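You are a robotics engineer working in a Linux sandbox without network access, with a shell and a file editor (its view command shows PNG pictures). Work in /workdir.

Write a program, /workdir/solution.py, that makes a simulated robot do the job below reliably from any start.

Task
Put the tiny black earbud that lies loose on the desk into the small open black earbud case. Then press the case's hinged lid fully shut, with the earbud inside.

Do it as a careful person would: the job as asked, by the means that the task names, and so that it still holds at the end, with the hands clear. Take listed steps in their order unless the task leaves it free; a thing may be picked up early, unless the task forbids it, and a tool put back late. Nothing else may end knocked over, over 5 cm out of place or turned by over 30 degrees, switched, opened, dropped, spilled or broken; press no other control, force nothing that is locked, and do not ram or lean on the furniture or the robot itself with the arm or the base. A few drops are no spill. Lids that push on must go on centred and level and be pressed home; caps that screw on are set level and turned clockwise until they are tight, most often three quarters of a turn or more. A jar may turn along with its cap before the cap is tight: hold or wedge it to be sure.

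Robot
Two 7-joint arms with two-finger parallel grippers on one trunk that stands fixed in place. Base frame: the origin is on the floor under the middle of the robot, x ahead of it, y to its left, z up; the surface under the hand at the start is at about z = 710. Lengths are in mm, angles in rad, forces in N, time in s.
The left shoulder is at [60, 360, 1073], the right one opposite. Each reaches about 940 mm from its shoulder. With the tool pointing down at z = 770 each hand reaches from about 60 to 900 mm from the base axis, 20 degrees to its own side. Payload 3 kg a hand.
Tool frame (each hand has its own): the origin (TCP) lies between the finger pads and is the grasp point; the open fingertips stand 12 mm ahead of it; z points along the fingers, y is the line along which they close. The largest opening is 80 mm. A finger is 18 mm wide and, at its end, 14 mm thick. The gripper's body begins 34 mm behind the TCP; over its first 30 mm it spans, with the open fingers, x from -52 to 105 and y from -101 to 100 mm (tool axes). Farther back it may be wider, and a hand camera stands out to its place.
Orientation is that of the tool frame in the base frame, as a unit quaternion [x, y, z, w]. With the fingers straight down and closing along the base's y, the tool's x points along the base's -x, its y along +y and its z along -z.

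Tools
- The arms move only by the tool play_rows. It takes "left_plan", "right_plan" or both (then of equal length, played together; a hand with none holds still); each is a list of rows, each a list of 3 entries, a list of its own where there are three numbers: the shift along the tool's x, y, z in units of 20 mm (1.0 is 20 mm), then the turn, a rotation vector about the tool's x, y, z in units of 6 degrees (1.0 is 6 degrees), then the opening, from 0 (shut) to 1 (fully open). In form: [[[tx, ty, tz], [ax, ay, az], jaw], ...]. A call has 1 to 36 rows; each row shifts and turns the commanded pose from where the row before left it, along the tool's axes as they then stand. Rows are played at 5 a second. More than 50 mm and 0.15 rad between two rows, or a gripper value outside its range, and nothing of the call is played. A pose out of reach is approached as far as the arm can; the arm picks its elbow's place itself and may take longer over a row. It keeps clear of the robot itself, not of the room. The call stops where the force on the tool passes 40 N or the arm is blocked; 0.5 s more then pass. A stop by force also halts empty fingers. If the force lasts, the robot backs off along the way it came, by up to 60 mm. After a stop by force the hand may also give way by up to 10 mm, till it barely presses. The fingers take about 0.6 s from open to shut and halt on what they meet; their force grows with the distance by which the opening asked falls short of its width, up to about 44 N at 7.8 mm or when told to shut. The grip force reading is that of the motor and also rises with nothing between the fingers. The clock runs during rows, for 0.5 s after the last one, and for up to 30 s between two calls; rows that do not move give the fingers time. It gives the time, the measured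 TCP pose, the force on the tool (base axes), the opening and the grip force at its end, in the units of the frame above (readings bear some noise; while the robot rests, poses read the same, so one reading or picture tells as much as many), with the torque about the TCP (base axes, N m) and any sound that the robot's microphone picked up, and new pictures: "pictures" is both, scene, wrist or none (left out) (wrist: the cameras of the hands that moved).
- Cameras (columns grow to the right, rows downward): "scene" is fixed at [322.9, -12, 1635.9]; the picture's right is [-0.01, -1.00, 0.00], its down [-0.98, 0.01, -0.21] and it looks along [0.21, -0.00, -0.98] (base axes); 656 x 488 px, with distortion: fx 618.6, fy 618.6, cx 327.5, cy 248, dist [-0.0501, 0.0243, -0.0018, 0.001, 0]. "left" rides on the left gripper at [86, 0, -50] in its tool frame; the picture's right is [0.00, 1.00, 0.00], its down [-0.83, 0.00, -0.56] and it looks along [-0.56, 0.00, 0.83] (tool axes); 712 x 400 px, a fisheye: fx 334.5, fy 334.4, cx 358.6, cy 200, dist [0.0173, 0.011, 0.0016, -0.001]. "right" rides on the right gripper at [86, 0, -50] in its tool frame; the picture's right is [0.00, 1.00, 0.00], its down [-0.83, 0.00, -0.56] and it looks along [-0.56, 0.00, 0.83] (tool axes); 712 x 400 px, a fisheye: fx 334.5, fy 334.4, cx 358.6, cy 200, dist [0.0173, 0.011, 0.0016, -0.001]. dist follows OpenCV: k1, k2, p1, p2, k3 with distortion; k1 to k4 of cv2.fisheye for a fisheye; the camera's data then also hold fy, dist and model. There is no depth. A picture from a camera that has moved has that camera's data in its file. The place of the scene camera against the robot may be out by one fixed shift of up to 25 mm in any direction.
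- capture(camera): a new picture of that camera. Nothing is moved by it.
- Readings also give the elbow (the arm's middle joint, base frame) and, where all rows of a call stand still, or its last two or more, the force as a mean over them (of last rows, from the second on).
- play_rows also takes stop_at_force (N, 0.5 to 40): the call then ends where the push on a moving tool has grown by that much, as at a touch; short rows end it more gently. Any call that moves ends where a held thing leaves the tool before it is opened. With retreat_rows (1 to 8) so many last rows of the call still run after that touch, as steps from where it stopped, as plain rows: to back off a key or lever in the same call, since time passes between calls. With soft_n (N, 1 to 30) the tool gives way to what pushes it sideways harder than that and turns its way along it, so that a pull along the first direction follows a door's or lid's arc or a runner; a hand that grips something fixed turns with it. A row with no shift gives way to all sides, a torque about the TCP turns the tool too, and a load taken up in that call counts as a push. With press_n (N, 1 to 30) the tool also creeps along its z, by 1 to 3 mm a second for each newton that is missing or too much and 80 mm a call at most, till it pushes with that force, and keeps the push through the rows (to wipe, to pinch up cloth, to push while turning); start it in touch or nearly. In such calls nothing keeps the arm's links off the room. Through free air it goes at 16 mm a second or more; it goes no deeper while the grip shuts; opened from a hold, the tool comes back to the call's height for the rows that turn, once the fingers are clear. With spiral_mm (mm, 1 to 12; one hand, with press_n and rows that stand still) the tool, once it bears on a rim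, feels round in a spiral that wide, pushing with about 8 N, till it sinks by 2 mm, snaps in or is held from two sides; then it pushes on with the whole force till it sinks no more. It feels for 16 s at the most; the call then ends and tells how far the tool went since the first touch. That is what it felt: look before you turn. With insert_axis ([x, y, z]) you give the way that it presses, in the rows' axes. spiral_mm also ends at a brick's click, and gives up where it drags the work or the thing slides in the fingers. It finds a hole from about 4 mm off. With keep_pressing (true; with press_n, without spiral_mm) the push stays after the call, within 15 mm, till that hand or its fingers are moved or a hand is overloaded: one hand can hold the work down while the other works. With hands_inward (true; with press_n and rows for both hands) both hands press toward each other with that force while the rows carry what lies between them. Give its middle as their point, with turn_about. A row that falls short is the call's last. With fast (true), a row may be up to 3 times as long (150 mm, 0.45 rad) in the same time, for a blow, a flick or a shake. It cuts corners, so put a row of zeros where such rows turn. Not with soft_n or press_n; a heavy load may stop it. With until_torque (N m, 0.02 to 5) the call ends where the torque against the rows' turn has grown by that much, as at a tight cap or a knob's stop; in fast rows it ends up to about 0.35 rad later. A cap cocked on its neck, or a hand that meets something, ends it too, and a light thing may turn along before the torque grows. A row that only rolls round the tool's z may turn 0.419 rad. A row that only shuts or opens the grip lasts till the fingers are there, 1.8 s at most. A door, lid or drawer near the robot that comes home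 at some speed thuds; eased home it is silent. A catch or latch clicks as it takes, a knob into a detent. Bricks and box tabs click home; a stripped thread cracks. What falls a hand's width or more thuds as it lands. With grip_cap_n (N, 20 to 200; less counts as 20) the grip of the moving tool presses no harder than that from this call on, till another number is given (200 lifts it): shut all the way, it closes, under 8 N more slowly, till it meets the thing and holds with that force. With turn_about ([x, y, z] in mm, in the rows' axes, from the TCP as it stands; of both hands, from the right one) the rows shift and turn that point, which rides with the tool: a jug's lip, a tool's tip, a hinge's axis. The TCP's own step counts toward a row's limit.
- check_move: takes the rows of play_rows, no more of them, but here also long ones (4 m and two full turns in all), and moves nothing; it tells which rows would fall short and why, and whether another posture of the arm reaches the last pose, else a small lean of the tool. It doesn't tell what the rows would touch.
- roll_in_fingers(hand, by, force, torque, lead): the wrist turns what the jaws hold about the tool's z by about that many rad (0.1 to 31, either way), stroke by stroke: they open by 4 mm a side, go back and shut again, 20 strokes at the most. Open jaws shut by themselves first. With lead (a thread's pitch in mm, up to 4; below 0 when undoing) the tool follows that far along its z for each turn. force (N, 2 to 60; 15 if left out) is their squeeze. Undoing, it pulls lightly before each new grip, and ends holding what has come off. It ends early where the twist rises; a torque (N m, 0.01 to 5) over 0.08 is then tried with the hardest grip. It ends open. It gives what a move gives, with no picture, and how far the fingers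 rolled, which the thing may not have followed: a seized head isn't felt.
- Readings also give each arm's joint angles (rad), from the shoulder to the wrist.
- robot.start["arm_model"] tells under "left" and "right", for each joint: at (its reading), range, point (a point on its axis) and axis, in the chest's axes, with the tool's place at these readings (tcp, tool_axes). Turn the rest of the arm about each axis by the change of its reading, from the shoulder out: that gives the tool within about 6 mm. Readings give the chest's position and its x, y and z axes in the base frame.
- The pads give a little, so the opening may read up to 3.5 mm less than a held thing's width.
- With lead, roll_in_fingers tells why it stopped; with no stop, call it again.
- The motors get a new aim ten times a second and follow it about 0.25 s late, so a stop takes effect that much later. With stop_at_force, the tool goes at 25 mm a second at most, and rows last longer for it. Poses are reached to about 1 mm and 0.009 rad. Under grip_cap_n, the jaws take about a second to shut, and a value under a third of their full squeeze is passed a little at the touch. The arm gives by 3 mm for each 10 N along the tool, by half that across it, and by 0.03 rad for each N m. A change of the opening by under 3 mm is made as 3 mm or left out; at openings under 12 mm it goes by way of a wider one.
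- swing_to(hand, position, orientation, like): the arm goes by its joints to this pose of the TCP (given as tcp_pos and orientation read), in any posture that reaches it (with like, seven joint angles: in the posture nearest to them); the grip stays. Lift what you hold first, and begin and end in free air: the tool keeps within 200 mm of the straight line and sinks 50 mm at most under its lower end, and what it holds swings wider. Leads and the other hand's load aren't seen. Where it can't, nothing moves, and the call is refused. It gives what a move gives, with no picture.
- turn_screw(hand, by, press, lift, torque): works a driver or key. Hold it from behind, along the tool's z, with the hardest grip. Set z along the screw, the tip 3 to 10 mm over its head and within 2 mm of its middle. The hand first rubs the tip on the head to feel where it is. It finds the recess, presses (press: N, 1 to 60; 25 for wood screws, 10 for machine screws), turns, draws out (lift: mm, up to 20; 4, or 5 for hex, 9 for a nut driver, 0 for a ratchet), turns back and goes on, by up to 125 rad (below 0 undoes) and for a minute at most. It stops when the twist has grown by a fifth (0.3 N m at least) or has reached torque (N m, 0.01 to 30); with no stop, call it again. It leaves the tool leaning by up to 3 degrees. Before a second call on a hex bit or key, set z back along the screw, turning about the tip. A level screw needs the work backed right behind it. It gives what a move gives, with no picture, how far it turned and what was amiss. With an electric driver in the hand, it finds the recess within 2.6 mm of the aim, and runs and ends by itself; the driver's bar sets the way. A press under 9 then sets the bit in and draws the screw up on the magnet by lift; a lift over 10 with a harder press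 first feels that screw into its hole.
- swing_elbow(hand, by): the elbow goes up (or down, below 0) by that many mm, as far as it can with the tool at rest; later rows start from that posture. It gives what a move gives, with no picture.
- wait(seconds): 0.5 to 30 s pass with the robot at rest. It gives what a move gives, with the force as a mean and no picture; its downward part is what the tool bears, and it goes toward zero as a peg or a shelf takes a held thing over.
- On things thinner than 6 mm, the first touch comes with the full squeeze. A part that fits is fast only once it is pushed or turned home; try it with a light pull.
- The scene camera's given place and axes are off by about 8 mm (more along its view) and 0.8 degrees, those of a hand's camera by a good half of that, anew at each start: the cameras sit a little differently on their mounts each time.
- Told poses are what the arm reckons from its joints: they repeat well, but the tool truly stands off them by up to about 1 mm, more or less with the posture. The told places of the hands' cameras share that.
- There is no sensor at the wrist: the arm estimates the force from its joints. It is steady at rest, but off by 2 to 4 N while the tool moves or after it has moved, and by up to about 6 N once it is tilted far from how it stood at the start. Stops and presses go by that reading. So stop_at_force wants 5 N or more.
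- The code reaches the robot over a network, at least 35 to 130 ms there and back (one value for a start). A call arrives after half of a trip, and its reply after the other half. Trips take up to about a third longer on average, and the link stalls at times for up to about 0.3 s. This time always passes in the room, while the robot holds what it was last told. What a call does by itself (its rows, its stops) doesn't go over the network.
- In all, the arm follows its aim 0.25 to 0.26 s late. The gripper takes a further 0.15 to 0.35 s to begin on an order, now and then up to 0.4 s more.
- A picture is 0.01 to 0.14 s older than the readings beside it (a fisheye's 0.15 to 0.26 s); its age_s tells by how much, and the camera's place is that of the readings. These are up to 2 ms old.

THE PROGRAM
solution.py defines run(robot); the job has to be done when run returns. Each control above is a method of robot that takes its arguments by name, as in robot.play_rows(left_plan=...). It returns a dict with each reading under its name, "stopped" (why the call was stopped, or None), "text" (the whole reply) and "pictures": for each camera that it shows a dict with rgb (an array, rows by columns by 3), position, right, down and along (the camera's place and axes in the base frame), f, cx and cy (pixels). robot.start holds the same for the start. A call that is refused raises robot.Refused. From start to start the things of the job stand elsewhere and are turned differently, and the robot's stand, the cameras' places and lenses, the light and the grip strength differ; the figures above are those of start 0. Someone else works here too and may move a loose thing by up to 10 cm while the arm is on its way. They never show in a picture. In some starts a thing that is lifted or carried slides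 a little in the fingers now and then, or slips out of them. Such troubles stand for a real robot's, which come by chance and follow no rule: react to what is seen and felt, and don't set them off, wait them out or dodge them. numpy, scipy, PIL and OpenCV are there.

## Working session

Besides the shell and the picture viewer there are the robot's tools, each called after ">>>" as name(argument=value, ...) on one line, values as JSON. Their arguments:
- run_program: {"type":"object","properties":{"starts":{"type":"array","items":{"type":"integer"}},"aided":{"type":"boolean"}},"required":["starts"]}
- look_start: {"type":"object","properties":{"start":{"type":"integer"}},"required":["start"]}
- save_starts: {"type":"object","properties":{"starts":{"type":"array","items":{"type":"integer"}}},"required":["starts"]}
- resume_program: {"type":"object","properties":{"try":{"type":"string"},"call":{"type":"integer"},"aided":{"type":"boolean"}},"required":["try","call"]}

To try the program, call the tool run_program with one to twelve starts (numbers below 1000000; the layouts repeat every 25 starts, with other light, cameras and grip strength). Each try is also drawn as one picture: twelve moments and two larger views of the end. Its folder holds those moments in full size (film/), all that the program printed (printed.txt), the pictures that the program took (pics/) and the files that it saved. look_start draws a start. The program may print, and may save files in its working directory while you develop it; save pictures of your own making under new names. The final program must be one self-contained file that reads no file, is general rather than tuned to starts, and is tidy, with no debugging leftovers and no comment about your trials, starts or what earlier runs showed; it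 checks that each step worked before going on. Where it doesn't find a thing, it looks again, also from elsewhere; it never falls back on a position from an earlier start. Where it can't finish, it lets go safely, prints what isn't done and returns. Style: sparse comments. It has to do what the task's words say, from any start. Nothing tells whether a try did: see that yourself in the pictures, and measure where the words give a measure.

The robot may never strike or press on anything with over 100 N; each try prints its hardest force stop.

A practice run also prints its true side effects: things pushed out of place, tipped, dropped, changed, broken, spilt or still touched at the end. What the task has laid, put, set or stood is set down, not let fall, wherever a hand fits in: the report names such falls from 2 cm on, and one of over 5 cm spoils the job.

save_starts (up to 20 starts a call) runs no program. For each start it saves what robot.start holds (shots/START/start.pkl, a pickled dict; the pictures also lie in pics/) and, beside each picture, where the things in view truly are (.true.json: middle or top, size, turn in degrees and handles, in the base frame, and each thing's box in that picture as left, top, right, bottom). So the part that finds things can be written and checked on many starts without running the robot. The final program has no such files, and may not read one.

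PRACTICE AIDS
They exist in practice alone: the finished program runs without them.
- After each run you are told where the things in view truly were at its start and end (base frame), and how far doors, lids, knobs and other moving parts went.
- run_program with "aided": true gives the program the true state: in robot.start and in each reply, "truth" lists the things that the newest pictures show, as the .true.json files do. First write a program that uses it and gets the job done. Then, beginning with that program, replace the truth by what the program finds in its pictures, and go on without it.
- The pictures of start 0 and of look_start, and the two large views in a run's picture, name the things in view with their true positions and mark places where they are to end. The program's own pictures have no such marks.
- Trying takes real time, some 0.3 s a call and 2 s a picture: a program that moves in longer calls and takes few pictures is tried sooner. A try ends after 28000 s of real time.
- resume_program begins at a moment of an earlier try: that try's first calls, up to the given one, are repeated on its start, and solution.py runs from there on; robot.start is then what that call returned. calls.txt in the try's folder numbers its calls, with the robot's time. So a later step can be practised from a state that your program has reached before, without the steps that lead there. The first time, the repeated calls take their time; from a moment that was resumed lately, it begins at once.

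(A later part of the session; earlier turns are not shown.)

>>> run_program(starts=[516,541,511,505,518,512,508,503,513,501,517,520])

```text
start 516: the program ran to its end; ended at 151 s after 63 calls; force stops 0; side effects: none; picture: runs/046_start516/film.png
truly, at the start (base frame, mm): earbud middle [690.0, -16.0, 716.0], turned 174.0 degrees; earbud case middle [628.0, 112.0, 720.0], turned -113.0 degrees; earbud case lid middle [653.0, 101.0, 747.0], turned to 100.0 degrees (shut 0.0, open 100.0); microphone mute button middle [671.0, 140.0, 893.0], slid to -0.0 (shut 0.0, open 2.0); microphone arm middle [685.0, 246.0, 813.0], turned to 0.0 degrees (shut -50.0, open 15.0); microphone middle [664.0, 124.0, 860.0], turned to -0.0 degrees (shut -10.0, open 45.0); microphone forearm middle [756.0, 240.0, 884.0], turned to -0.0 degrees (shut -40.0, open 60.0); headset middle [750.0, 385.0, 801.0], turned -90.0 degrees; brown phone middle [907.0, -159.0, 828.0], turned 1.0 degrees; steel tumbler middle [861.0, 6.0, 796.0], turned -90.0 degrees; left ctrl key middle [656.0, -296.0, 729.0], slid to -0.0 (shut 0.0, open 3.0); caps key middle [694.0, -301.0, 731.0], slid to -0.0 (shut 0.0, open 3.0); left shift key middle [675.0, -306.0, 730.0], slid to -0.0 (shut 0.0, open 3.0); tab key middle [713.0, -298.0, 732.0], slid to -0.0 (shut 0.0, open 3.0); tick key middle [732.0, -294.0, 733.0], slid to -0.0 (shut 0.0, open 3.0); esc key middle [751.0, -294.0, 734.0], slid to -0.0 (shut 0.0, open 3.0)
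truly, at the end (base frame, mm): earbud middle [581.0, 94.0, 720.0], turned 42.0 degrees; earbud case middle [586.0, 109.0, 720.0], turned -130.0 degrees; earbud case lid middle [586.0, 109.0, 736.0], turned to -0.0 degrees (shut 0.0, open 100.0); aluminium wrist rest middle [593.0, -440.0, 722.0], turned -90.0 degrees; space key middle [656.0, -415.0, 729.0], slid to -0.0 (shut 0.0, open 3.0); right alt key middle [656.0, -484.0, 729.0], slid to -0.0 (shut 0.0, open 3.0); microphone arm middle [685.0, 246.0, 813.0], turned to 0.0 degrees (shut -50.0, open 15.0); fn key middle [656.0, -503.0, 729.0], slid to -0.0 (shut 0.0, open 3.0); right ctrl key middle [656.0, -522.0, 729.0], slid to -0.0 (shut 0.0, open 3.0)
truly, parts that move: earbud case lid turns from 0 (shut) to 100 (open) degrees: 100 at the start, -0 to 100 on the way, -0 at the end; microphone mute button slides from 0 (shut) to 2 (open) mm: -0 at the start, -0 to -0 on the way, -0 at the end; microphone arm turns from -50 (shut) to 15 (open) degrees: 0 at the start, 0 to 0 on the way, 0 at the end; microphone turns from -10 (shut) to 45 (open) degrees: -0 at the start, -0 to -0 on the way, -0 at the end; microphone forearm turns from -40 (shut) to 60 (open) degrees: -0 at the start, -0 to -0 on the way, -0 at the end; left ctrl key slides from 0 (shut) to 3 (open) mm: -0 at the start, -0 to -0 on the way, -0 at the end; caps key slides from 0 (shut) to 3 (open) mm: -0 at the start, -0 to -0 on the way, -0 at the end; left shift key slides from 0 (shut) to 3 (open) mm: -0 at the start, -0 to -0 on the way, -0 at the end
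Done: the earbud is in the case and the lid is shut.

start 541: the program ran to its end; ended at 226 s after 93 calls; force stops 0; side effects: none; picture: runs/046_start541/film.png
truly, at the start (base frame, mm): earbud middle [690.0, -16.0, 716.0], turned 174.0 degrees; earbud case middle [628.0, 112.0, 720.0], turned -113.0 degrees; earbud case lid middle [653.0, 101.0, 747.0], turned to 100.0 degrees (shut 0.0, open 100.0); microphone mute button middle [671.0, 140.0, 893.0], slid to -0.0 (shut 0.0, open 2.0); microphone arm middle [685.0, 246.0, 813.0], turned to 0.0 degrees (shut -50.0, open 15.0); microphone forearm middle [756.0, 240.0, 884.0], turned to -0.0 degrees (shut -40.0, open 60.0); microphone middle [664.0, 124.0, 860.0], turned to -0.0 degrees (shut -10.0, open 45.0); left ctrl key middle [656.0, -296.0, 729.0], slid to -0.0 (shut 0.0, open 3.0); left shift key middle [675.0, -306.0, 730.0], slid to -0.0 (shut 0.0, open 3.0); headset middle [750.0, 385.0, 801.0], turned -90.0 degrees; caps key middle [694.0, -301.0, 731.0], slid to -0.0 (shut 0.0, open 3.0); sys key middle [656.0, -320.0, 729.0], slid to -0.0 (shut 0.0, open 3.0); tab key middle [713.0, -298.0, 732.0], slid to -0.0 (shut 0.0, open 3.0); tick key middle [732.0, -294.0, 733.0], slid to -0.0 (shut 0.0, open 3.0); a key middle [694.0, -327.0, 731.0], slid to -0.0 (shut 0.0, open 3.0); z key middle [675.0, -336.0, 730.0], slid to -0.0 (shut 0.0, open 3.0)
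truly, at the end (base frame, mm): earbud middle [589.0, 101.0, 720.0], turned 37.0 degrees; earbud case middle [595.0, 110.0, 720.0], turned -136.0 degrees; earbud case lid middle [595.0, 110.0, 736.0], turned to 0.1 degrees (shut 0.0, open 100.0); aluminium wrist rest middle [593.0, -440.0, 722.0], turned -90.0 degrees; space key middle [656.0, -415.0, 729.0], slid to -0.0 (shut 0.0, open 3.0); microphone arm middle [685.0, 246.0, 813.0], turned to 0.0 degrees (shut -50.0, open 15.0); right alt key middle [656.0, -484.0, 729.0], slid to -0.0 (shut 0.0, open 3.0); fn key middle [656.0, -503.0, 729.0], slid to -0.0 (shut 0.0, open 3.0); right ctrl key middle [656.0, -522.0, 729.0], slid to -0.0 (shut 0.0, open 3.0)
truly, parts that move: earbud case lid turns from 0 (shut) to 100 (open) degrees: 100 at the start, -0 to 100 on the way, 0.1 at the end; microphone mute button slides from 0 (shut) to 2 (open) mm: -0 at the start, -0 to -0 on the way, -0 at the end; microphone arm turns from -50 (shut) to 15 (open) degrees: 0 at the start, 0 to 0 on the way, 0 at the end; microphone forearm turns from -40 (shut) to 60 (open) degrees: -0 at the start, -0 to -0 on the way, -0 at the end; microphone turns from -10 (shut) to 45 (open) degrees: -0 at the start, -0 to -0 on the way, -0 at the end; left ctrl key slides from 0 (shut) to 3 (open) mm: -0 at the start, -0 to -0 on the way, -0 at the end; left shift key slides from 0 (shut) to 3 (open) mm: -0 at the start, -0 to -0 on the way, -0 at the end; caps key slides from 0 (shut) to 3 (open) mm: -0 at the start, -0 to -0 on the way, -0 at the end
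Trying again: the finger did not meet the lid.
Done: the earbud is in the case and the lid is shut.

start 511: the program ran to its end; ended at 253 s after 95 calls; force stops 0; side effects: none; picture: runs/046_start511/film.png
truly, at the start (base frame, mm): earbud middle [605.0, -28.0, 716.0], turned -177.0 degrees; earbud case middle [525.0, 127.0, 720.0], turned -171.0 degrees; earbud case lid middle [529.0, 100.0, 747.0], turned to 100.0 degrees (shut 0.0, open 100.0); microphone mute button middle [571.0, 140.0, 893.0], slid to -0.0 (shut 0.0, open 2.0); brown phone middle [807.0, -159.0, 828.0], turned 1.0 degrees; microphone arm middle [585.0, 246.0, 813.0], turned to 0.0 degrees (shut -50.0, open 15.0); microphone forearm middle [656.0, 240.0, 884.0], turned to -0.0 degrees (shut -40.0, open 60.0); microphone middle [564.0, 124.0, 860.0], turned to -0.0 degrees (shut -10.0, open 45.0); esc key middle [651.0, -294.0, 734.0], slid to -0.0 (shut 0.0, open 3.0); tick key middle [632.0, -294.0, 733.0], slid to -0.0 (shut 0.0, open 3.0); tab key middle [613.0, -298.0, 732.0], slid to -0.0 (shut 0.0, open 3.0); steel tumbler middle [761.0, 6.0, 796.0], turned -90.0 degrees; function one key middle [651.0, -313.0, 734.0], slid to -0.0 (shut 0.0, open 3.0); one key middle [632.0, -313.0, 733.0], slid to -0.0 (shut 0.0, open 3.0); caps key middle [594.0, -301.0, 731.0], slid to -0.0 (shut 0.0, open 3.0); q key middle [613.0, -322.0, 732.0], slid to -0.0 (shut 0.0, open 3.0)
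truly, at the end (base frame, mm): earbud case middle [504.0, 113.0, 720.0], turned -162.0 degrees; earbud case lid middle [504.0, 113.0, 736.0], turned to -0.0 degrees (shut 0.0, open 100.0); aluminium wrist rest middle [493.0, -440.0, 722.0], turned -90.0 degrees; microphone arm middle [585.0, 246.0, 813.0], turned to 0.0 degrees (shut -50.0, open 15.0); microphone forearm middle [656.0, 240.0, 884.0], turned to -0.0 degrees (shut -40.0, open 60.0); space key middle [556.0, -415.0, 729.0], slid to -0.0 (shut 0.0, open 3.0); right alt key middle [556.0, -484.0, 729.0], slid to -0.0 (shut 0.0, open 3.0); fn key middle [556.0, -503.0, 729.0], slid to -0.0 (shut 0.0, open 3.0); microphone mute button middle [571.0, 140.0, 893.0], slid to -0.0 (shut 0.0, open 2.0); m key middle [575.0, -450.0, 730.0], slid to -0.0 (shut 0.0, open 3.0); n key middle [575.0, -431.0, 730.0], slid to -0.0 (shut 0.0, open 3.0); right ctrl key middle [556.0, -522.0, 729.0], slid to -0.0 (shut 0.0, open 3.0); comma key middle [575.0, -469.0, 730.0], slid to -0.0 (shut 0.0, open 3.0); b key middle [575.0, -412.0, 730.0], slid to -0.0 (shut 0.0, open 3.0); dot key middle [575.0, -488.0, 730.0], slid to -0.0 (shut 0.0, open 3.0); v key middle [575.0, -393.0, 730.0], slid to -0.0 (shut 0.0, open 3.0)
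truly, parts that move: earbud case lid turns from 0 (shut) to 100 (open) degrees: 100 at the start, -0 to 100 on the way, -0 at the end; microphone mute button slides from 0 (shut) to 2 (open) mm: -0 at the start, -0 to -0 on the way, -0 at the end; microphone arm turns from -50 (shut) to 15 (open) degrees: 0 at the start, 0 to 0 on the way, 0 at the end; microphone forearm turns from -40 (shut) to 60 (open) degrees: -0 at the start, -0 to -0 on the way, -0 at the end; microphone turns from -10 (shut) to 45 (open) degrees: -0 at the start, -0 to -0 on the way, -0 at the end; esc key slides from 0 (shut) to 3 (open) mm: -0 at the start, -0 to -0 on the way, -0 at the end; tick key slides from 0 (shut) to 3 (open) mm: -0 at the start, -0 to -0 on the way, -0 at the end; tab key slides from 0 (shut) to 3 (open) mm: -0 at the start, -0 to -0 on the way, -0 at the end
Trying again: the case is not seen where it was.
Done: the earbud is in the case and the lid is shut.

start 505: the program ran to its end; ended at 374 s after 173 calls; force stops 0; side effects: none; picture: runs/046_start505/film.png
truly, at the start (base frame, mm): earbud middle [822.0, 67.0, 716.0], turned -27.0 degrees; earbud case middle [846.0, -5.0, 720.0], turned 106.0 degrees; earbud case lid middle [820.0, -13.0, 747.0], turned to 100.0 degrees (shut 0.0, open 100.0); microphone mute button middle [871.0, 140.0, 893.0], slid to -0.0 (shut 0.0, open 2.0); microphone arm middle [885.0, 246.0, 813.0], turned to 0.0 degrees (shut -50.0, open 15.0); microphone middle [864.0, 124.0, 860.0], turned to -0.0 degrees (shut -10.0, open 45.0); microphone forearm middle [956.0, 240.0, 884.0], turned to -0.0 degrees (shut -40.0, open 60.0); headset middle [950.0, 385.0, 801.0], turned -90.0 degrees
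truly, at the end (base frame, mm): earbud case middle [813.0, -25.0, 720.0], turned 83.0 degrees; earbud case lid middle [813.0, -25.0, 736.0], turned to -0.0 degrees (shut 0.0, open 100.0)
truly, parts that move: earbud case lid turns from 0 (shut) to 100 (open) degrees: 100 at the start, -0 to 100 on the way, -0 at the end; microphone mute button slides from 0 (shut) to 2 (open) mm: -0 at the start, -0 to -0 on the way, -0 at the end; microphone arm turns from -50 (shut) to 15 (open) degrees: 0 at the start, 0 to 0 on the way, 0 at the end; microphone turns from -10 (shut) to 45 (open) degrees: -0 at the start, -0 to -0 on the way, -0 at the end; microphone forearm turns from -40 (shut) to 60 (open) degrees: -0 at the start, -0 to -0 on the way, -0 at the end; left ctrl key slides from 0 (shut) to 3 (open) mm: -0 at the start, -0 to -0 on the way, -0 at the end; left shift key slides from 0 (shut) to 3 (open) mm: -0 at the start, -0 to -0 on the way, -0 at the end; caps key slides from 0 (shut) to 3 (open) mm: -0 at the start, -0 to -0 on the way, -0 at the end
Trying again: the finger did not meet the lid.
Trying again: the finger did not meet the lid.
Trying again: the finger did not meet the lid.
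Done: the earbud is in the case and the lid is shut.

start 518: the program ran to its end; ended at 222 s after 77 calls; force stops 0; side effects: none; picture: runs/046_start518/film.png
truly, at the start (base frame, mm): earbud middle [646.0, 55.0, 716.0], turned -61.0 degrees; earbud case middle [485.0, 155.0, 720.0], turned 156.0 degrees; earbud case lid middle [474.0, 130.0, 747.0], turned to 100.0 degrees (shut 0.0, open 100.0); brown phone middle [807.0, -109.0, 828.0], turned 1.0 degrees; microphone mute button middle [571.0, 191.0, 893.0], slid to -0.0 (shut 0.0, open 2.0); microphone middle [564.0, 174.0, 860.0], turned to -0.0 degrees (shut -10.0, open 45.0); microphone arm middle [585.0, 296.0, 813.0], turned to 0.0 degrees (shut -50.0, open 15.0); microphone forearm middle [656.0, 290.0, 884.0], turned to -0.0 degrees (shut -40.0, open 60.0); esc key middle [651.0, -243.0, 734.0], slid to -0.0 (shut 0.0, open 3.0); tick key middle [632.0, -243.0, 733.0], slid to -0.0 (shut 0.0, open 3.0); function one key middle [651.0, -262.0, 734.0], slid to -0.0 (shut 0.0, open 3.0); tab key middle [613.0, -248.0, 732.0], slid to -0.0 (shut 0.0, open 3.0); one key middle [632.0, -262.0, 733.0], slid to -0.0 (shut 0.0, open 3.0); steel tumbler middle [761.0, 56.0, 796.0], turned -90.0 degrees; caps key middle [594.0, -251.0, 731.0], slid to -0.0 (shut 0.0, open 3.0); function two key middle [651.0, -281.0, 734.0], slid to -0.0 (shut 0.0, open 3.0)
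truly, at the end (base frame, mm): earbud case middle [494.0, 131.0, 720.0], turned 166.0 degrees; earbud case lid middle [494.0, 131.0, 736.0], turned to -0.0 degrees (shut 0.0, open 100.0); microphone mute button middle [571.0, 191.0, 893.0], slid to -0.0 (shut 0.0, open 2.0); microphone arm middle [585.0, 296.0, 813.0], turned to 0.0 degrees (shut -50.0, open 15.0); microphone forearm middle [656.0, 290.0, 884.0], turned to -0.0 degrees (shut -40.0, open 60.0); aluminium wrist rest middle [493.0, -390.0, 722.0], turned -90.0 degrees; microphone middle [564.0, 174.0, 860.0], turned to -0.0 degrees (shut -10.0, open 45.0); right alt key middle [556.0, -433.0, 729.0], slid to -0.0 (shut 0.0, open 3.0); fn key middle [556.0, -452.0, 729.0], slid to -0.0 (shut 0.0, open 3.0); right ctrl key middle [556.0, -471.0, 729.0], slid to -0.0 (shut 0.0, open 3.0); left key middle [556.0, -490.0, 729.0], slid to -0.0 (shut 0.0, open 3.0); down key middle [556.0, -509.0, 729.0], slid to -0.0 (shut 0.0, open 3.0); space key middle [556.0, -365.0, 729.0], slid to -0.0 (shut 0.0, open 3.0); dot key middle [575.0, -438.0, 730.0], slid to -0.0 (shut 0.0, open 3.0); slash key middle [575.0, -457.0, 730.0], slid to -0.0 (shut 0.0, open 3.0); comma key middle [575.0, -419.0, 730.0], slid to -0.0 (shut 0.0, open 3.0)
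truly, parts that move: earbud case lid turns from 0 (shut) to 100 (open) degrees: 100 at the start, -0 to 100 on the way, -0 at the end; microphone mute button slides from 0 (shut) to 2 (open) mm: -0 at the start, -0 to -0 on the way, -0 at the end; microphone turns from -10 (shut) to 45 (open) degrees: -0 at the start, -0 to -0 on the way, -0 at the end; microphone arm turns from -50 (shut) to 15 (open) degrees: 0 at the start, 0 to 0 on the way, 0 at the end; microphone forearm turns from -40 (shut) to 60 (open) degrees: -0 at the start, -0 to -0 on the way, -0 at the end; esc key slides from 0 (shut) to 3 (open) mm: -0 at the start, -0 to -0 on the way, -0 at the end; tick key slides from 0 (shut) to 3 (open) mm: -0 at the start, -0 to -0 on the way, -0 at the end; function one key slides from 0 (shut) to 3 (open) mm: -0 at the start, -0 to -0 on the way, -0 at the end
Done: the earbud is in the case and the lid is shut.

start 512: the program ran to its end; ended at 118 s after 55 calls; force stops 0; side effects: none; picture: runs/046_start512/film.png
truly, at the start (base frame, mm): earbud middle [407.0, -101.0, 716.0], turned -37.0 degrees; earbud case middle [514.0, -100.0, 720.0], turned -105.0 degrees; earbud case lid middle [540.0, -107.0, 747.0], turned to 100.0 degrees (shut 0.0, open 100.0); microphone forearm middle [606.0, 190.0, 884.0], turned to -0.0 degrees (shut -40.0, open 60.0); microphone mute button middle [521.0, 90.0, 893.0], slid to -0.0 (shut 0.0, open 2.0); microphone middle [514.0, 74.0, 860.0], turned to -0.0 degrees (shut -10.0, open 45.0); microphone arm middle [535.0, 196.0, 813.0], turned to 0.0 degrees (shut -50.0, open 15.0); steel tumbler middle [711.0, -44.0, 796.0], turned -90.0 degrees; f key middle [544.0, -434.0, 731.0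], slid to -0.0 (shut 0.0, open 3.0); r key middle [563.0, -429.0, 732.0], slid to -0.0 (shut 0.0, open 3.0); d key middle [544.0, -415.0, 731.0], slid to -0.0 (shut 0.0, open 3.0); g key middle [544.0, -453.0, 731.0], slid to -0.0 (shut 0.0, open 3.0); t key middle [563.0, -448.0, 732.0], slid to -0.0 (shut 0.0, open 3.0); c key middle [525.0, -424.0, 730.0], slid to -0.0 (shut 0.0, open 3.0); v key middle [525.0, -443.0, 730.0], slid to -0.0 (shut 0.0, open 3.0); e key middle [563.0, -410.0, 732.0], slid to -0.0 (shut 0.0, open 3.0)
truly, at the end (base frame, mm): earbud middle [529.0, -105.0, 720.0], turned -41.0 degrees; earbud case middle [526.0, -103.0, 720.0], turned -113.0 degrees; earbud case lid middle [526.0, -103.0, 736.0], turned to -0.0 degrees (shut 0.0, open 100.0); aluminium wrist rest middle [443.0, -490.0, 722.0], turned -90.0 degrees; space key middle [506.0, -465.0, 729.0], slid to -0.0 (shut 0.0, open 3.0); left alt key middle [506.0, -393.0, 729.0], slid to -0.0 (shut 0.0, open 3.0); v key middle [525.0, -443.0, 730.0], slid to -0.0 (shut 0.0, open 3.0); c key middle [525.0, -424.0, 730.0], slid to -0.0 (shut 0.0, open 3.0); b key middle [525.0, -462.0, 730.0], slid to -0.0 (shut 0.0, open 3.0); sys key middle [506.0, -370.0, 729.0], slid to -0.0 (shut 0.0, open 3.0); x key middle [525.0, -405.0, 730.0], slid to -0.0 (shut 0.0, open 3.0); n key middle [525.0, -481.0, 730.0], slid to -0.0 (shut 0.0, open 3.0); z key middle [525.0, -386.0, 730.0], slid to -0.0 (shut 0.0, open 3.0); m key middle [525.0, -500.0, 730.0], slid to -0.0 (shut 0.0, open 3.0); right alt key middle [506.0, -534.0, 729.0], slid to -0.0 (shut 0.0, open 3.0); left ctrl key middle [506.0, -346.0, 729.0], slid to -0.0 (shut 0.0, open 3.0)
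truly, parts that move: earbud case lid turns from 0 (shut) to 100 (open) degrees: 100 at the start, -0 to 100 on the way, -0 at the end; microphone forearm turns from -40 (shut) to 60 (open) degrees: -0 at the start, -0 to -0 on the way, -0 at the end; microphone mute button slides from 0 (shut) to 2 (open) mm: -0 at the start, -0 to -0 on the way, -0 at the end; microphone turns from -10 (shut) to 45 (open) degrees: -0 at the start, -0 to -0 on the way, -0 at the end; microphone arm turns from -50 (shut) to 15 (open) degrees: 0 at the start, 0 to 0 on the way, 0 at the end; f key slides from 0 (shut) to 3 (open) mm: -0 at the start, -0 to -0 on the way, -0 at the end; r key slides from 0 (shut) to 3 (open) mm: -0 at the start, -0 to -0 on the way, -0 at the end; d key slides from 0 (shut) to 3 (open) mm: -0 at the start, -0 to -0 on the way, -0 at the end
Done: the earbud is in the case and the lid is shut.

start 508: the program ran to its end; ended at 139 s after 51 calls; force stops 0; side effects: none; picture: runs/046_start508/film.png
truly, at the start (base frame, mm): earbud middle [696.0, -9.0, 716.0], turned -33.0 degrees; earbud case middle [595.0, 70.0, 720.0], turned 139.0 degrees; earbud case lid middle [577.0, 49.0, 747.0], turned to 100.0 degrees (shut 0.0, open 100.0); microphone mute button middle [621.0, 140.0, 893.0], slid to -0.0 (shut 0.0, open 2.0); microphone middle [614.0, 124.0, 860.0], turned to -0.0 degrees (shut -10.0, open 45.0); microphone forearm middle [706.0, 240.0, 884.0], turned to -0.0 degrees (shut -40.0, open 60.0); microphone arm middle [635.0, 246.0, 813.0], turned to 0.0 degrees (shut -50.0, open 15.0); headset middle [700.0, 385.0, 801.0], turned -90.0 degrees; brown phone middle [857.0, -159.0, 828.0], turned 1.0 degrees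; tab key middle [663.0, -298.0, 732.0], slid to -0.0 (shut 0.0, open 3.0); tick key middle [682.0, -294.0, 733.0], slid to -0.0 (shut 0.0, open 3.0); caps key middle [644.0, -301.0, 731.0], slid to -0.0 (shut 0.0, open 3.0); esc key middle [701.0, -294.0, 734.0], slid to -0.0 (shut 0.0, open 3.0); left ctrl key middle [606.0, -296.0, 729.0], slid to -0.0 (shut 0.0, open 3.0); left shift key middle [625.0, -306.0, 730.0], slid to -0.0 (shut 0.0, open 3.0); one key middle [682.0, -313.0, 733.0], slid to -0.0 (shut 0.0, open 3.0)
truly, at the end (base frame, mm): earbud middle [696.0, -9.0, 716.0], turned -33.0 degrees; earbud case middle [602.0, 169.0, 720.0], turned 162.0 degrees; earbud case lid middle [593.0, 143.0, 747.0], turned to 100.0 degrees (shut 0.0, open 100.0); aluminium wrist rest middle [543.0, -440.0, 722.0], turned -90.0 degrees; microphone arm middle [635.0, 246.0, 813.0], turned to 0.0 degrees (shut -50.0, open 15.0); space key middle [606.0, -415.0, 729.0], slid to -0.0 (shut 0.0, open 3.0); right alt key middle [606.0, -484.0, 729.0], slid to -0.0 (shut 0.0, open 3.0); fn key middle [606.0, -503.0, 729.0], slid to -0.0 (shut 0.0, open 3.0); right ctrl key middle [606.0, -522.0, 729.0], slid to -0.0 (shut 0.0, open 3.0); n key middle [625.0, -431.0, 730.0], slid to -0.0 (shut 0.0, open 3.0); m key middle [625.0, -450.0, 730.0], slid to -0.0 (shut 0.0, open 3.0); microphone mute button middle [621.0, 140.0, 893.0], slid to -0.0 (shut 0.0, open 2.0); microphone forearm middle [706.0, 240.0, 884.0], turned to -0.0 degrees (shut -40.0, open 60.0); b key middle [625.0, -412.0, 730.0], slid to -0.0 (shut 0.0, open 3.0); comma key middle [625.0, -469.0, 730.0], slid to -0.0 (shut 0.0, open 3.0); left alt key middle [606.0, -343.0, 729.0], slid to -0.0 (shut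 0.0, open 3.0)
truly, parts that move: earbud case lid turns from 0 (shut) to 100 (open) degrees: 100 at the start, 100 to 100 on the way, 100 at the end; microphone mute button slides from 0 (shut) to 2 (open) mm: -0 at the start, -0 to -0 on the way, -0 at the end; microphone turns from -10 (shut) to 45 (open) degrees: -0 at the start, -0 to -0 on the way, -0 at the end; microphone forearm turns from -40 (shut) to 60 (open) degrees: -0 at the start, -0 to -0 on the way, -0 at the end; microphone arm turns from -50 (shut) to 15 (open) degrees: 0 at the start, 0 to 0 on the way, 0 at the end; tab key slides from 0 (shut) to 3 (open) mm: -0 at the start, -0 to -0 on the way, -0 at the end; tick key slides from 0 (shut) to 3 (open) mm: -0 at the start, -0 to -0 on the way, -0 at the end; caps key slides from 0 (shut) to 3 (open) mm: -0 at the start, -0 to -0 on the way, -0 at the end
Trying again: the case is not seen where it was.
Trying again: no safe way to grip the earbud.
Trying again: no safe way to grip the earbud.
Trying again: no safe way to grip the earbud.
Trying again: no safe way to grip the earbud.
Trying again: no safe way to grip the earbud.
Not done: the earbud is not in the case; the lid is not shut; the case is out of its place.

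start 503: the program ran to its end; ended at 180 s after 77 calls; force stops 0; side effects: none; picture: runs/046_start503/film.png
truly, at the start (base frame, mm): earbud middle [568.0, 4.0, 716.0], turned -78.0 degrees; earbud case middle [483.0, 115.0, 720.0], turned 179.0 degrees; earbud case lid middle [482.0, 87.0, 747.0], turned to 100.0 degrees (shut 0.0, open 100.0); microphone mute button middle [571.0, 190.0, 893.0], slid to -0.0 (shut 0.0, open 2.0); microphone forearm middle [656.0, 290.0, 884.0], turned to -0.0 degrees (shut -40.0, open 60.0); microphone middle [564.0, 174.0, 860.0], turned to -0.0 degrees (shut -10.0, open 45.0); microphone arm middle [585.0, 296.0, 813.0], turned to 0.0 degrees (shut -50.0, open 15.0); left ctrl key middle [556.0, -246.0, 729.0], slid to -0.0 (shut 0.0, open 3.0); left shift key middle [575.0, -255.0, 730.0], slid to -0.0 (shut 0.0, open 3.0); headset middle [650.0, 435.0, 801.0], turned -90.0 degrees; caps key middle [594.0, -251.0, 731.0], slid to -0.0 (shut 0.0, open 3.0); sys key middle [556.0, -270.0, 729.0], slid to -0.0 (shut 0.0, open 3.0); tab key middle [613.0, -248.0, 732.0], slid to -0.0 (shut 0.0, open 3.0); tick key middle [632.0, -244.0, 733.0], slid to -0.0 (shut 0.0, open 3.0); a key middle [594.0, -277.0, 731.0], slid to -0.0 (shut 0.0, open 3.0); z key middle [575.0, -286.0, 730.0], slid to -0.0 (shut 0.0, open 3.0)
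truly, at the end (base frame, mm): earbud middle [484.0, 109.0, 720.0], turned -91.0 degrees; earbud case middle [483.0, 115.0, 720.0], turned 179.0 degrees; earbud case lid middle [483.0, 115.0, 736.0], turned to -0.0 degrees (shut 0.0, open 100.0); microphone mute button middle [571.0, 190.0, 893.0], slid to -0.0 (shut 0.0, open 2.0); microphone arm middle [585.0, 296.0, 813.0], turned to 0.0 degrees (shut -50.0, open 15.0); microphone forearm middle [656.0, 290.0, 884.0], turned to -0.0 degrees (shut -40.0, open 60.0); aluminium wrist rest middle [493.0, -390.0, 722.0], turned -90.0 degrees; microphone middle [564.0, 174.0, 860.0], turned to -0.0 degrees (shut -10.0, open 45.0); right alt key middle [556.0, -434.0, 729.0], slid to -0.0 (shut 0.0, open 3.0); fn key middle [556.0, -453.0, 729.0], slid to -0.0 (shut 0.0, open 3.0); right ctrl key middle [556.0, -472.0, 729.0], slid to -0.0 (shut 0.0, open 3.0); left key middle [556.0, -491.0, 729.0], slid to -0.0 (shut 0.0, open 3.0); down key middle [556.0, -510.0, 729.0], slid to -0.0 (shut 0.0, open 3.0); space key middle [556.0, -365.0, 729.0], slid to -0.0 (shut 0.0, open 3.0); dot key middle [575.0, -438.0, 730.0], slid to -0.0 (shut 0.0, open 3.0); slash key middle [575.0, -457.0, 730.0], slid to -0.0 (shut 0.0, open 3.0)
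truly, parts that move: earbud case lid turns from 0 (shut) to 100 (open) degrees: 100 at the start, -0 to 100 on the way, -0 at the end; microphone mute button slides from 0 (shut) to 2 (open) mm: -0 at the start, -0 to -0 on the way, -0 at the end; microphone forearm turns from -40 (shut) to 60 (open) degrees: -0 at the start, -0 to -0 on the way, -0 at the end; microphone turns from -10 (shut) to 45 (open) degrees: -0 at the start, -0 to -0 on the way, -0 at the end; microphone arm turns from -50 (shut) to 15 (open) degrees: 0 at the start, 0 to 0 on the way, 0 at the end; left ctrl key slides from 0 (shut) to 3 (open) mm: -0 at the start, -0 to -0 on the way, -0 at the end; left shift key slides from 0 (shut) to 3 (open) mm: -0 at the start, -0 to -0 on the way, -0 at the end; caps key slides from 0 (shut) to 3 (open) mm: -0 at the start, -0 to -0 on the way, -0 at the end
Done: the earbud is in the case and the lid is shut.

start 513: the program ran to its end; ended at 123 s after 58 calls; force stops 0; side effects: none; picture: runs/046_start513/film.png
truly, at the start (base frame, mm): earbud middle [406.0, 137.0, 716.0], turned 91.0 degrees; earbud case middle [501.0, 40.0, 720.0], turned -47.0 degrees; earbud case lid middle [521.0, 59.0, 747.0], turned to 100.0 degrees (shut 0.0, open 100.0); microphone forearm middle [606.0, 290.0, 884.0], turned to -0.0 degrees (shut -40.0, open 60.0); microphone mute button middle [521.0, 190.0, 893.0], slid to -0.0 (shut 0.0, open 2.0); microphone arm middle [535.0, 296.0, 813.0], turned to 0.0 degrees (shut -50.0, open 15.0); microphone middle [514.0, 174.0, 860.0], turned to -0.0 degrees (shut -10.0, open 45.0); brown phone middle [757.0, -109.0, 828.0], turned 1.0 degrees; headset middle [600.0, 435.0, 801.0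], turned -90.0 degrees; steel tumbler middle [711.0, 56.0, 796.0], turned -90.0 degrees; esc key middle [601.0, -244.0, 734.0], slid to -0.0 (shut 0.0, open 3.0); tick key middle [582.0, -244.0, 733.0], slid to -0.0 (shut 0.0, open 3.0); tab key middle [563.0, -248.0, 732.0], slid to -0.0 (shut 0.0, open 3.0); function one key middle [601.0, -263.0, 734.0], slid to -0.0 (shut 0.0, open 3.0); one key middle [582.0, -263.0, 733.0], slid to -0.0 (shut 0.0, open 3.0); caps key middle [544.0, -251.0, 731.0], slid to -0.0 (shut 0.0, open 3.0)
truly, at the end (base frame, mm): earbud middle [516.0, 55.0, 720.0], turned 138.0 degrees; earbud case middle [511.0, 50.0, 720.0], turned -42.0 degrees; earbud case lid middle [511.0, 50.0, 736.0], turned to -0.0 degrees (shut 0.0, open 100.0); microphone forearm middle [606.0, 290.0, 884.0], turned to -0.0 degrees (shut -40.0, open 60.0); microphone arm middle [535.0, 296.0, 813.0], turned to 0.0 degrees (shut -50.0, open 15.0); microphone mute button middle [521.0, 190.0, 893.0], slid to -0.0 (shut 0.0, open 2.0); aluminium wrist rest middle [443.0, -390.0, 722.0], turned -90.0 degrees; microphone middle [514.0, 174.0, 860.0], turned to -0.0 degrees (shut -10.0, open 45.0); right alt key middle [506.0, -434.0, 729.0], slid to -0.0 (shut 0.0, open 3.0); fn key middle [506.0, -453.0, 729.0], slid to -0.0 (shut 0.0, open 3.0); headset middle [600.0, 435.0, 801.0], turned -90.0 degrees; right ctrl key middle [506.0, -472.0, 729.0], slid to -0.0 (shut 0.0, open 3.0); left key middle [506.0, -491.0, 729.0], slid to -0.0 (shut 0.0, open 3.0); dot key middle [525.0, -438.0, 730.0], slid to -0.0 (shut 0.0, open 3.0); slash key middle [525.0, -457.0, 730.0], slid to -0.0 (shut 0.0, open 3.0); comma key middle [525.0, -419.0, 730.0], slid to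 -0.0 (shut 0.0, open 3.0)
truly, parts that move: earbud case lid turns from 0 (shut) to 100 (open) degrees: 100 at the start, -0 to 100 on the way, -0 at the end; microphone forearm turns from -40 (shut) to 60 (open) degrees: -0 at the start, -0 to -0 on the way, -0 at the end; microphone mute button slides from 0 (shut) to 2 (open) mm: -0 at the start, -0 to -0 on the way, -0 at the end; microphone arm turns from -50 (shut) to 15 (open) degrees: 0 at the start, 0 to 0 on the way, 0 at the end; microphone turns from -10 (shut) to 45 (open) degrees: -0 at the start, -0 to -0 on the way, -0 at the end; esc key slides from 0 (shut) to 3 (open) mm: -0 at the start, -0 to -0 on the way, -0 at the end; tick key slides from 0 (shut) to 3 (open) mm: -0 at the start, -0 to -0 on the way, -0 at the end; tab key slides from 0 (shut) to 3 (open) mm: -0 at the start, -0 to -0 on the way, -0 at the end
Done: the earbud is in the case and the lid is shut.

start 501: the program ran to its end; ended at 223 s after 86 calls; force stops 0; side effects: none; picture: runs/046_start501/film.png
truly, at the start (base frame, mm): earbud middle [608.0, -72.0, 716.0], turned 69.0 degrees; earbud case middle [518.0, 112.0, 720.0], turned 79.0 degrees; earbud case lid middle [491.0, 117.0, 747.0], turned to 100.0 degrees (shut 0.0, open 100.0); microphone forearm middle [656.0, 240.0, 884.0], turned to -0.0 degrees (shut -40.0, open 60.0); microphone arm middle [585.0, 246.0, 813.0], turned to 0.0 degrees (shut -50.0, open 15.0); microphone mute button middle [571.0, 140.0, 893.0], slid to -0.0 (shut 0.0, open 2.0); headset middle [650.0, 385.0, 801.0], turned -90.0 degrees; microphone middle [564.0, 124.0, 860.0], turned to -0.0 degrees (shut -10.0, open 45.0); left ctrl key middle [556.0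, -296.0, 729.0], slid to -0.0 (shut 0.0, open 3.0); caps key middle [594.0, -301.0, 731.0], slid to -0.0 (shut 0.0, open 3.0); left shift key middle [575.0, -305.0, 730.0], slid to -0.0 (shut 0.0, open 3.0); tab key middle [613.0, -298.0, 732.0], slid to -0.0 (shut 0.0, open 3.0); brown phone middle [807.0, -159.0, 828.0], turned 1.0 degrees; tick key middle [632.0, -294.0, 733.0], slid to -0.0 (shut 0.0, open 3.0); sys key middle [556.0, -320.0, 729.0], slid to -0.0 (shut 0.0, open 3.0); esc key middle [651.0, -294.0, 734.0], slid to -0.0 (shut 0.0, open 3.0)
truly, at the end (base frame, mm): earbud case middle [484.0, 113.0, 720.0], turned 90.0 degrees; earbud case lid middle [484.0, 113.0, 736.0], turned to -0.0 degrees (shut 0.0, open 100.0); aluminium wrist rest middle [493.0, -440.0, 722.0], turned -90.0 degrees; microphone arm middle [585.0, 246.0, 813.0], turned to 0.0 degrees (shut -50.0, open 15.0); microphone forearm middle [656.0, 240.0, 884.0], turned to -0.0 degrees (shut -40.0, open 60.0); space key middle [556.0, -415.0, 729.0], slid to -0.0 (shut 0.0, open 3.0); right alt key middle [556.0, -484.0, 729.0], slid to -0.0 (shut 0.0, open 3.0); fn key middle [556.0, -503.0, 729.0], slid to -0.0 (shut 0.0, open 3.0); n key middle [575.0, -431.0, 730.0], slid to -0.0 (shut 0.0, open 3.0); m key middle [575.0, -450.0, 730.0], slid to -0.0 (shut 0.0, open 3.0); b key middle [575.0, -412.0, 730.0], slid to -0.0 (shut 0.0, open 3.0); right ctrl key middle [556.0, -522.0, 729.0], slid to -0.0 (shut 0.0, open 3.0); comma key middle [575.0, -469.0, 730.0], slid to -0.0 (shut 0.0, open 3.0); v key middle [575.0, -393.0, 730.0], slid to -0.0 (shut 0.0, open 3.0); dot key middle [575.0, -488.0, 730.0], slid to -0.0 (shut 0.0, open 3.0); microphone mute button middle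 [571.0, 140.0, 893.0], slid to -0.0 (shut 0.0, open 2.0)
truly, parts that move: earbud case lid turns from 0 (shut) to 100 (open) degrees: 100 at the start, -0 to 100 on the way, -0 at the end; microphone forearm turns from -40 (shut) to 60 (open) degrees: -0 at the start, -0 to -0 on the way, -0 at the end; microphone arm turns from -50 (shut) to 15 (open) degrees: 0 at the start, 0 to 0 on the way, 0 at the end; microphone mute button slides from 0 (shut) to 2 (open) mm: -0 at the start, -0 to -0 on the way, -0 at the end; microphone turns from -10 (shut) to 45 (open) degrees: -0 at the start, -0 to -0 on the way, -0 at the end; left ctrl key slides from 0 (shut) to 3 (open) mm: -0 at the start, -0 to -0 on the way, -0 at the end; caps key slides from 0 (shut) to 3 (open) mm: -0 at the start, -0 to -0 on the way, -0 at the end; left shift key slides from 0 (shut) to 3 (open) mm: -0 at the start, -0 to -0 on the way, -0 at the end
Done: the earbud is in the case and the lid is shut.

start 517: the program ran to its end; ended at 204 s after 84 calls; force stops 0; side effects: none; picture: runs/046_start517/film.png
truly, at the start (base frame, mm): earbud middle [309.0, 120.0, 716.0], turned -55.0 degrees; earbud case middle [398.0, -37.0, 720.0], turned 104.0 degrees; earbud case lid middle [371.0, -44.0, 747.0], turned to 100.0 degrees (shut 0.0, open 100.0); brown phone middle [607.0, -159.0, 828.0], turned 1.0 degrees; lantern dial middle [772.0, 199.0, 848.0], turned to 120.0 degrees (shut 0.0, open 180.0); microphone forearm middle [456.0, 240.0, 884.0], turned to -0.0 degrees (shut -40.0, open 60.0); lantern handle middle [772.0, 199.0, 836.0], turned to 0.0 degrees (shut -80.0, open 80.0); steel tumbler middle [561.0, 6.0, 796.0], turned -90.0 degrees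; small monitor middle [628.0, -418.0, 846.0], turned to -0.0 degrees (shut 0.0, open 20.0); esc key middle [451.0, -294.0, 734.0], slid to -0.0 (shut 0.0, open 3.0); function one key middle [451.0, -313.0, 734.0], slid to -0.0 (shut 0.0, open 3.0); tick key middle [432.0, -294.0, 733.0], slid to -0.0 (shut 0.0, open 3.0); one key middle [432.0, -313.0, 733.0], slid to -0.0 (shut 0.0, open 3.0); function two key middle [451.0, -332.0, 734.0], slid to -0.0 (shut 0.0, open 3.0); tab key middle [413.0, -298.0, 732.0], slid to -0.0 (shut 0.0, open 3.0); table lantern middle [772.0, 199.0, 777.0], turned -98.0 degrees
truly, at the end (base frame, mm): earbud case middle [389.0, -39.0, 720.0], turned 101.0 degrees; earbud case lid middle [389.0, -39.0, 736.0], turned to -0.0 degrees (shut 0.0, open 100.0); j key middle [394.0, -441.0, 731.0], slid to -0.0 (shut 0.0, open 3.0); u key middle [413.0, -436.0, 732.0], slid to -0.0 (shut 0.0, open 3.0); h key middle [394.0, -422.0, 731.0], slid to -0.0 (shut 0.0, open 3.0); k key middle [394.0, -460.0, 731.0], slid to -0.0 (shut 0.0, open 3.0); i key middle [413.0, -455.0, 732.0], slid to -0.0 (shut 0.0, open 3.0); n key middle [375.0, -431.0, 730.0], slid to -0.0 (shut 0.0, open 3.0); m key middle [375.0, -450.0, 730.0], slid to -0.0 (shut 0.0, open 3.0); y key middle [413.0, -417.0, 732.0], slid to -0.0 (shut 0.0, open 3.0); b key middle [375.0, -412.0, 730.0], slid to -0.0 (shut 0.0, open 3.0); comma key middle [375.0, -469.0, 730.0], slid to -0.0 (shut 0.0, open 3.0); eight key middle [432.0, -446.0, 733.0], slid to -0.0 (shut 0.0, open 3.0); o key middle [413.0, -474.0, 732.0], slid to -0.0 (shut 0.0, open 3.0); g key middle [394.0, -403.0, 731.0], slid to -0.0 (shut 0.0, open 3.0); seven key middle [432.0, -427.0, 733.0], slid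 to -0.0 (shut 0.0, open 3.0)
truly, parts that move: earbud case lid turns from 0 (shut) to 100 (open) degrees: 100 at the start, -0 to 100 on the way, -0 at the end; lantern dial turns from 0 (shut) to 180 (open) degrees: 120 at the start, 120 to 120 on the way, 120 at the end; microphone forearm turns from -40 (shut) to 60 (open) degrees: -0 at the start, -0 to -0 on the way, -0 at the end; lantern handle turns from -80 (shut) to 80 (open) degrees: 0 at the start, 0 to 0 on the way, 0 at the end; small monitor turns from 0 (shut) to 20 (open) degrees: -0 at the start, -0 to -0 on the way, -0 at the end; esc key slides from 0 (shut) to 3 (open) mm: -0 at the start, -0 to -0 on the way, -0 at the end; function one key slides from 0 (shut) to 3 (open) mm: -0 at the start, -0 to -0 on the way, -0 at the end; tick key slides from 0 (shut) to 3 (open) mm: -0 at the start, -0 to -0 on the way, -0 at the end
Done: the earbud is in the case and the lid is shut.

start 520: the program ran to its end; ended at 149 s after 64 calls; force stops 0; side effects: none; picture: runs/046_start520/film.png
truly, at the start (base frame, mm): earbud middle [456.0, 52.0, 716.0], turned 159.0 degrees; earbud case middle [498.0, 127.0, 720.0], turned 175.0 degrees; earbud case lid middle [496.0, 100.0, 747.0], turned to 100.0 degrees (shut 0.0, open 100.0); microphone forearm middle [656.0, 290.0, 884.0], turned to -0.0 degrees (shut -40.0, open 60.0); microphone arm middle [585.0, 296.0, 813.0], turned to 0.0 degrees (shut -50.0, open 15.0); microphone mute button middle [571.0, 190.0, 893.0], slid to -0.0 (shut 0.0, open 2.0); headset middle [650.0, 435.0, 801.0], turned -90.0 degrees; microphone middle [564.0, 174.0, 860.0], turned to -0.0 degrees (shut -10.0, open 45.0); brown phone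 middle [807.0, -109.0, 828.0], turned 1.0 degrees; tick key middle [632.0, -244.0, 733.0], slid to -0.0 (shut 0.0, open 3.0); tab key middle [613.0, -248.0, 732.0], slid to -0.0 (shut 0.0, open 3.0); esc key middle [651.0, -244.0, 734.0], slid to -0.0 (shut 0.0, open 3.0); steel tumbler middle [761.0, 56.0, 796.0], turned -90.0 degrees; caps key middle [594.0, -251.0, 731.0], slid to -0.0 (shut 0.0, open 3.0); left ctrl key middle [556.0, -246.0, 729.0], slid to -0.0 (shut 0.0, open 3.0); left shift key middle [575.0, -255.0, 730.0], slid to -0.0 (shut 0.0, open 3.0)
truly, at the end (base frame, mm): earbud middle [482.0, 82.0, 720.0], turned -174.0 degrees; earbud case middle [490.0, 91.0, 720.0], turned -168.0 degrees; earbud case lid middle [490.0, 91.0, 736.0], turned to -0.0 degrees (shut 0.0, open 100.0); microphone arm middle [585.0, 296.0, 813.0], turned to 0.0 degrees (shut -50.0, open 15.0); microphone mute button middle [571.0, 190.0, 893.0], slid to -0.0 (shut 0.0, open 2.0); microphone forearm middle [656.0, 290.0, 884.0], turned to -0.0 degrees (shut -40.0, open 60.0); aluminium wrist rest middle [493.0, -390.0, 722.0], turned -90.0 degrees; microphone middle [564.0, 174.0, 860.0], turned to -0.0 degrees (shut -10.0, open 45.0); right alt key middle [556.0, -434.0, 729.0], slid to -0.0 (shut 0.0, open 3.0); fn key middle [556.0, -453.0, 729.0], slid to -0.0 (shut 0.0, open 3.0); right ctrl key middle [556.0, -472.0, 729.0], slid to -0.0 (shut 0.0, open 3.0); left key middle [556.0, -491.0, 729.0], slid to -0.0 (shut 0.0, open 3.0); down key middle [556.0, -510.0, 729.0], slid to -0.0 (shut 0.0, open 3.0); space key middle [556.0, -365.0, 729.0], slid to -0.0 (shut 0.0, open 3.0); dot key middle [575.0, -438.0, 730.0], slid to -0.0 (shut 0.0, open 3.0); slash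 key middle [575.0, -457.0, 730.0], slid to -0.0 (shut 0.0, open 3.0)
truly, parts that move: earbud case lid turns from 0 (shut) to 100 (open) degrees: 100 at the start, -0 to 100 on the way, -0 at the end; microphone forearm turns from -40 (shut) to 60 (open) degrees: -0 at the start, -0 to -0 on the way, -0 at the end; microphone arm turns from -50 (shut) to 15 (open) degrees: 0 at the start, 0 to 0 on the way, 0 at the end; microphone mute button slides from 0 (shut) to 2 (open) mm: -0 at the start, -0 to -0 on the way, -0 at the end; microphone turns from -10 (shut) to 45 (open) degrees: -0 at the start, -0 to -0 on the way, -0 at the end; tick key slides from 0 (shut) to 3 (open) mm: -0 at the start, -0 to -0 on the way, -0 at the end; tab key slides from 0 (shut) to 3 (open) mm: -0 at the start, -0 to -0 on the way, -0 at the end; esc key slides from 0 (shut) to 3 (open) mm: -0 at the start, -0 to -0 on the way, -0 at the end
Done: the earbud is in the case and the lid is shut.
```

```bash
cd /workdir; cat dev/inside.py; python dev/inside.py 046
```

```text
"""For each run: the two wrist pictures round the first lid stroke, and the last. python dev/inside.py 030"""
import sys,glob,cv2,numpy as np,os
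ims=[]
for d in sorted(glob.glob(f'/workdir/runs/{sys.argv[1]}_*')):
    fs=[f for f in sorted(glob.glob(d+'/pics/*.png')) if 'scene' not in f and int(os.path.basename(f)[:3])]
    n=np.array([int(os.path.basename(f)[:3]) for f in fs]); k=int(np.argmax(np.diff(n)))
    for f in fs[k-1],fs[-1]:
        im=cv2.imread(f)[130:270,285:435].copy(); im=(255*(im/255)**.55).astype(np.uint8); im=cv2.resize(im,None,fx=1.4,fy=1.4,interpolation=cv2.INTER_CUBIC)
        cv2.putText(im,d.split('start')[-1]+' '+os.path.basename(f)[:3],(4,16),0,.5,(0,0,255),1); ims.append(im)
c=8; ims+=[0*ims[0]]*(-len(ims)%c)
cv2.imwrite('/workdir/dev_a.png',np.vstack([np.hstack(ims[i:i+c]) for i in range(0,len(ims),c)]))
```

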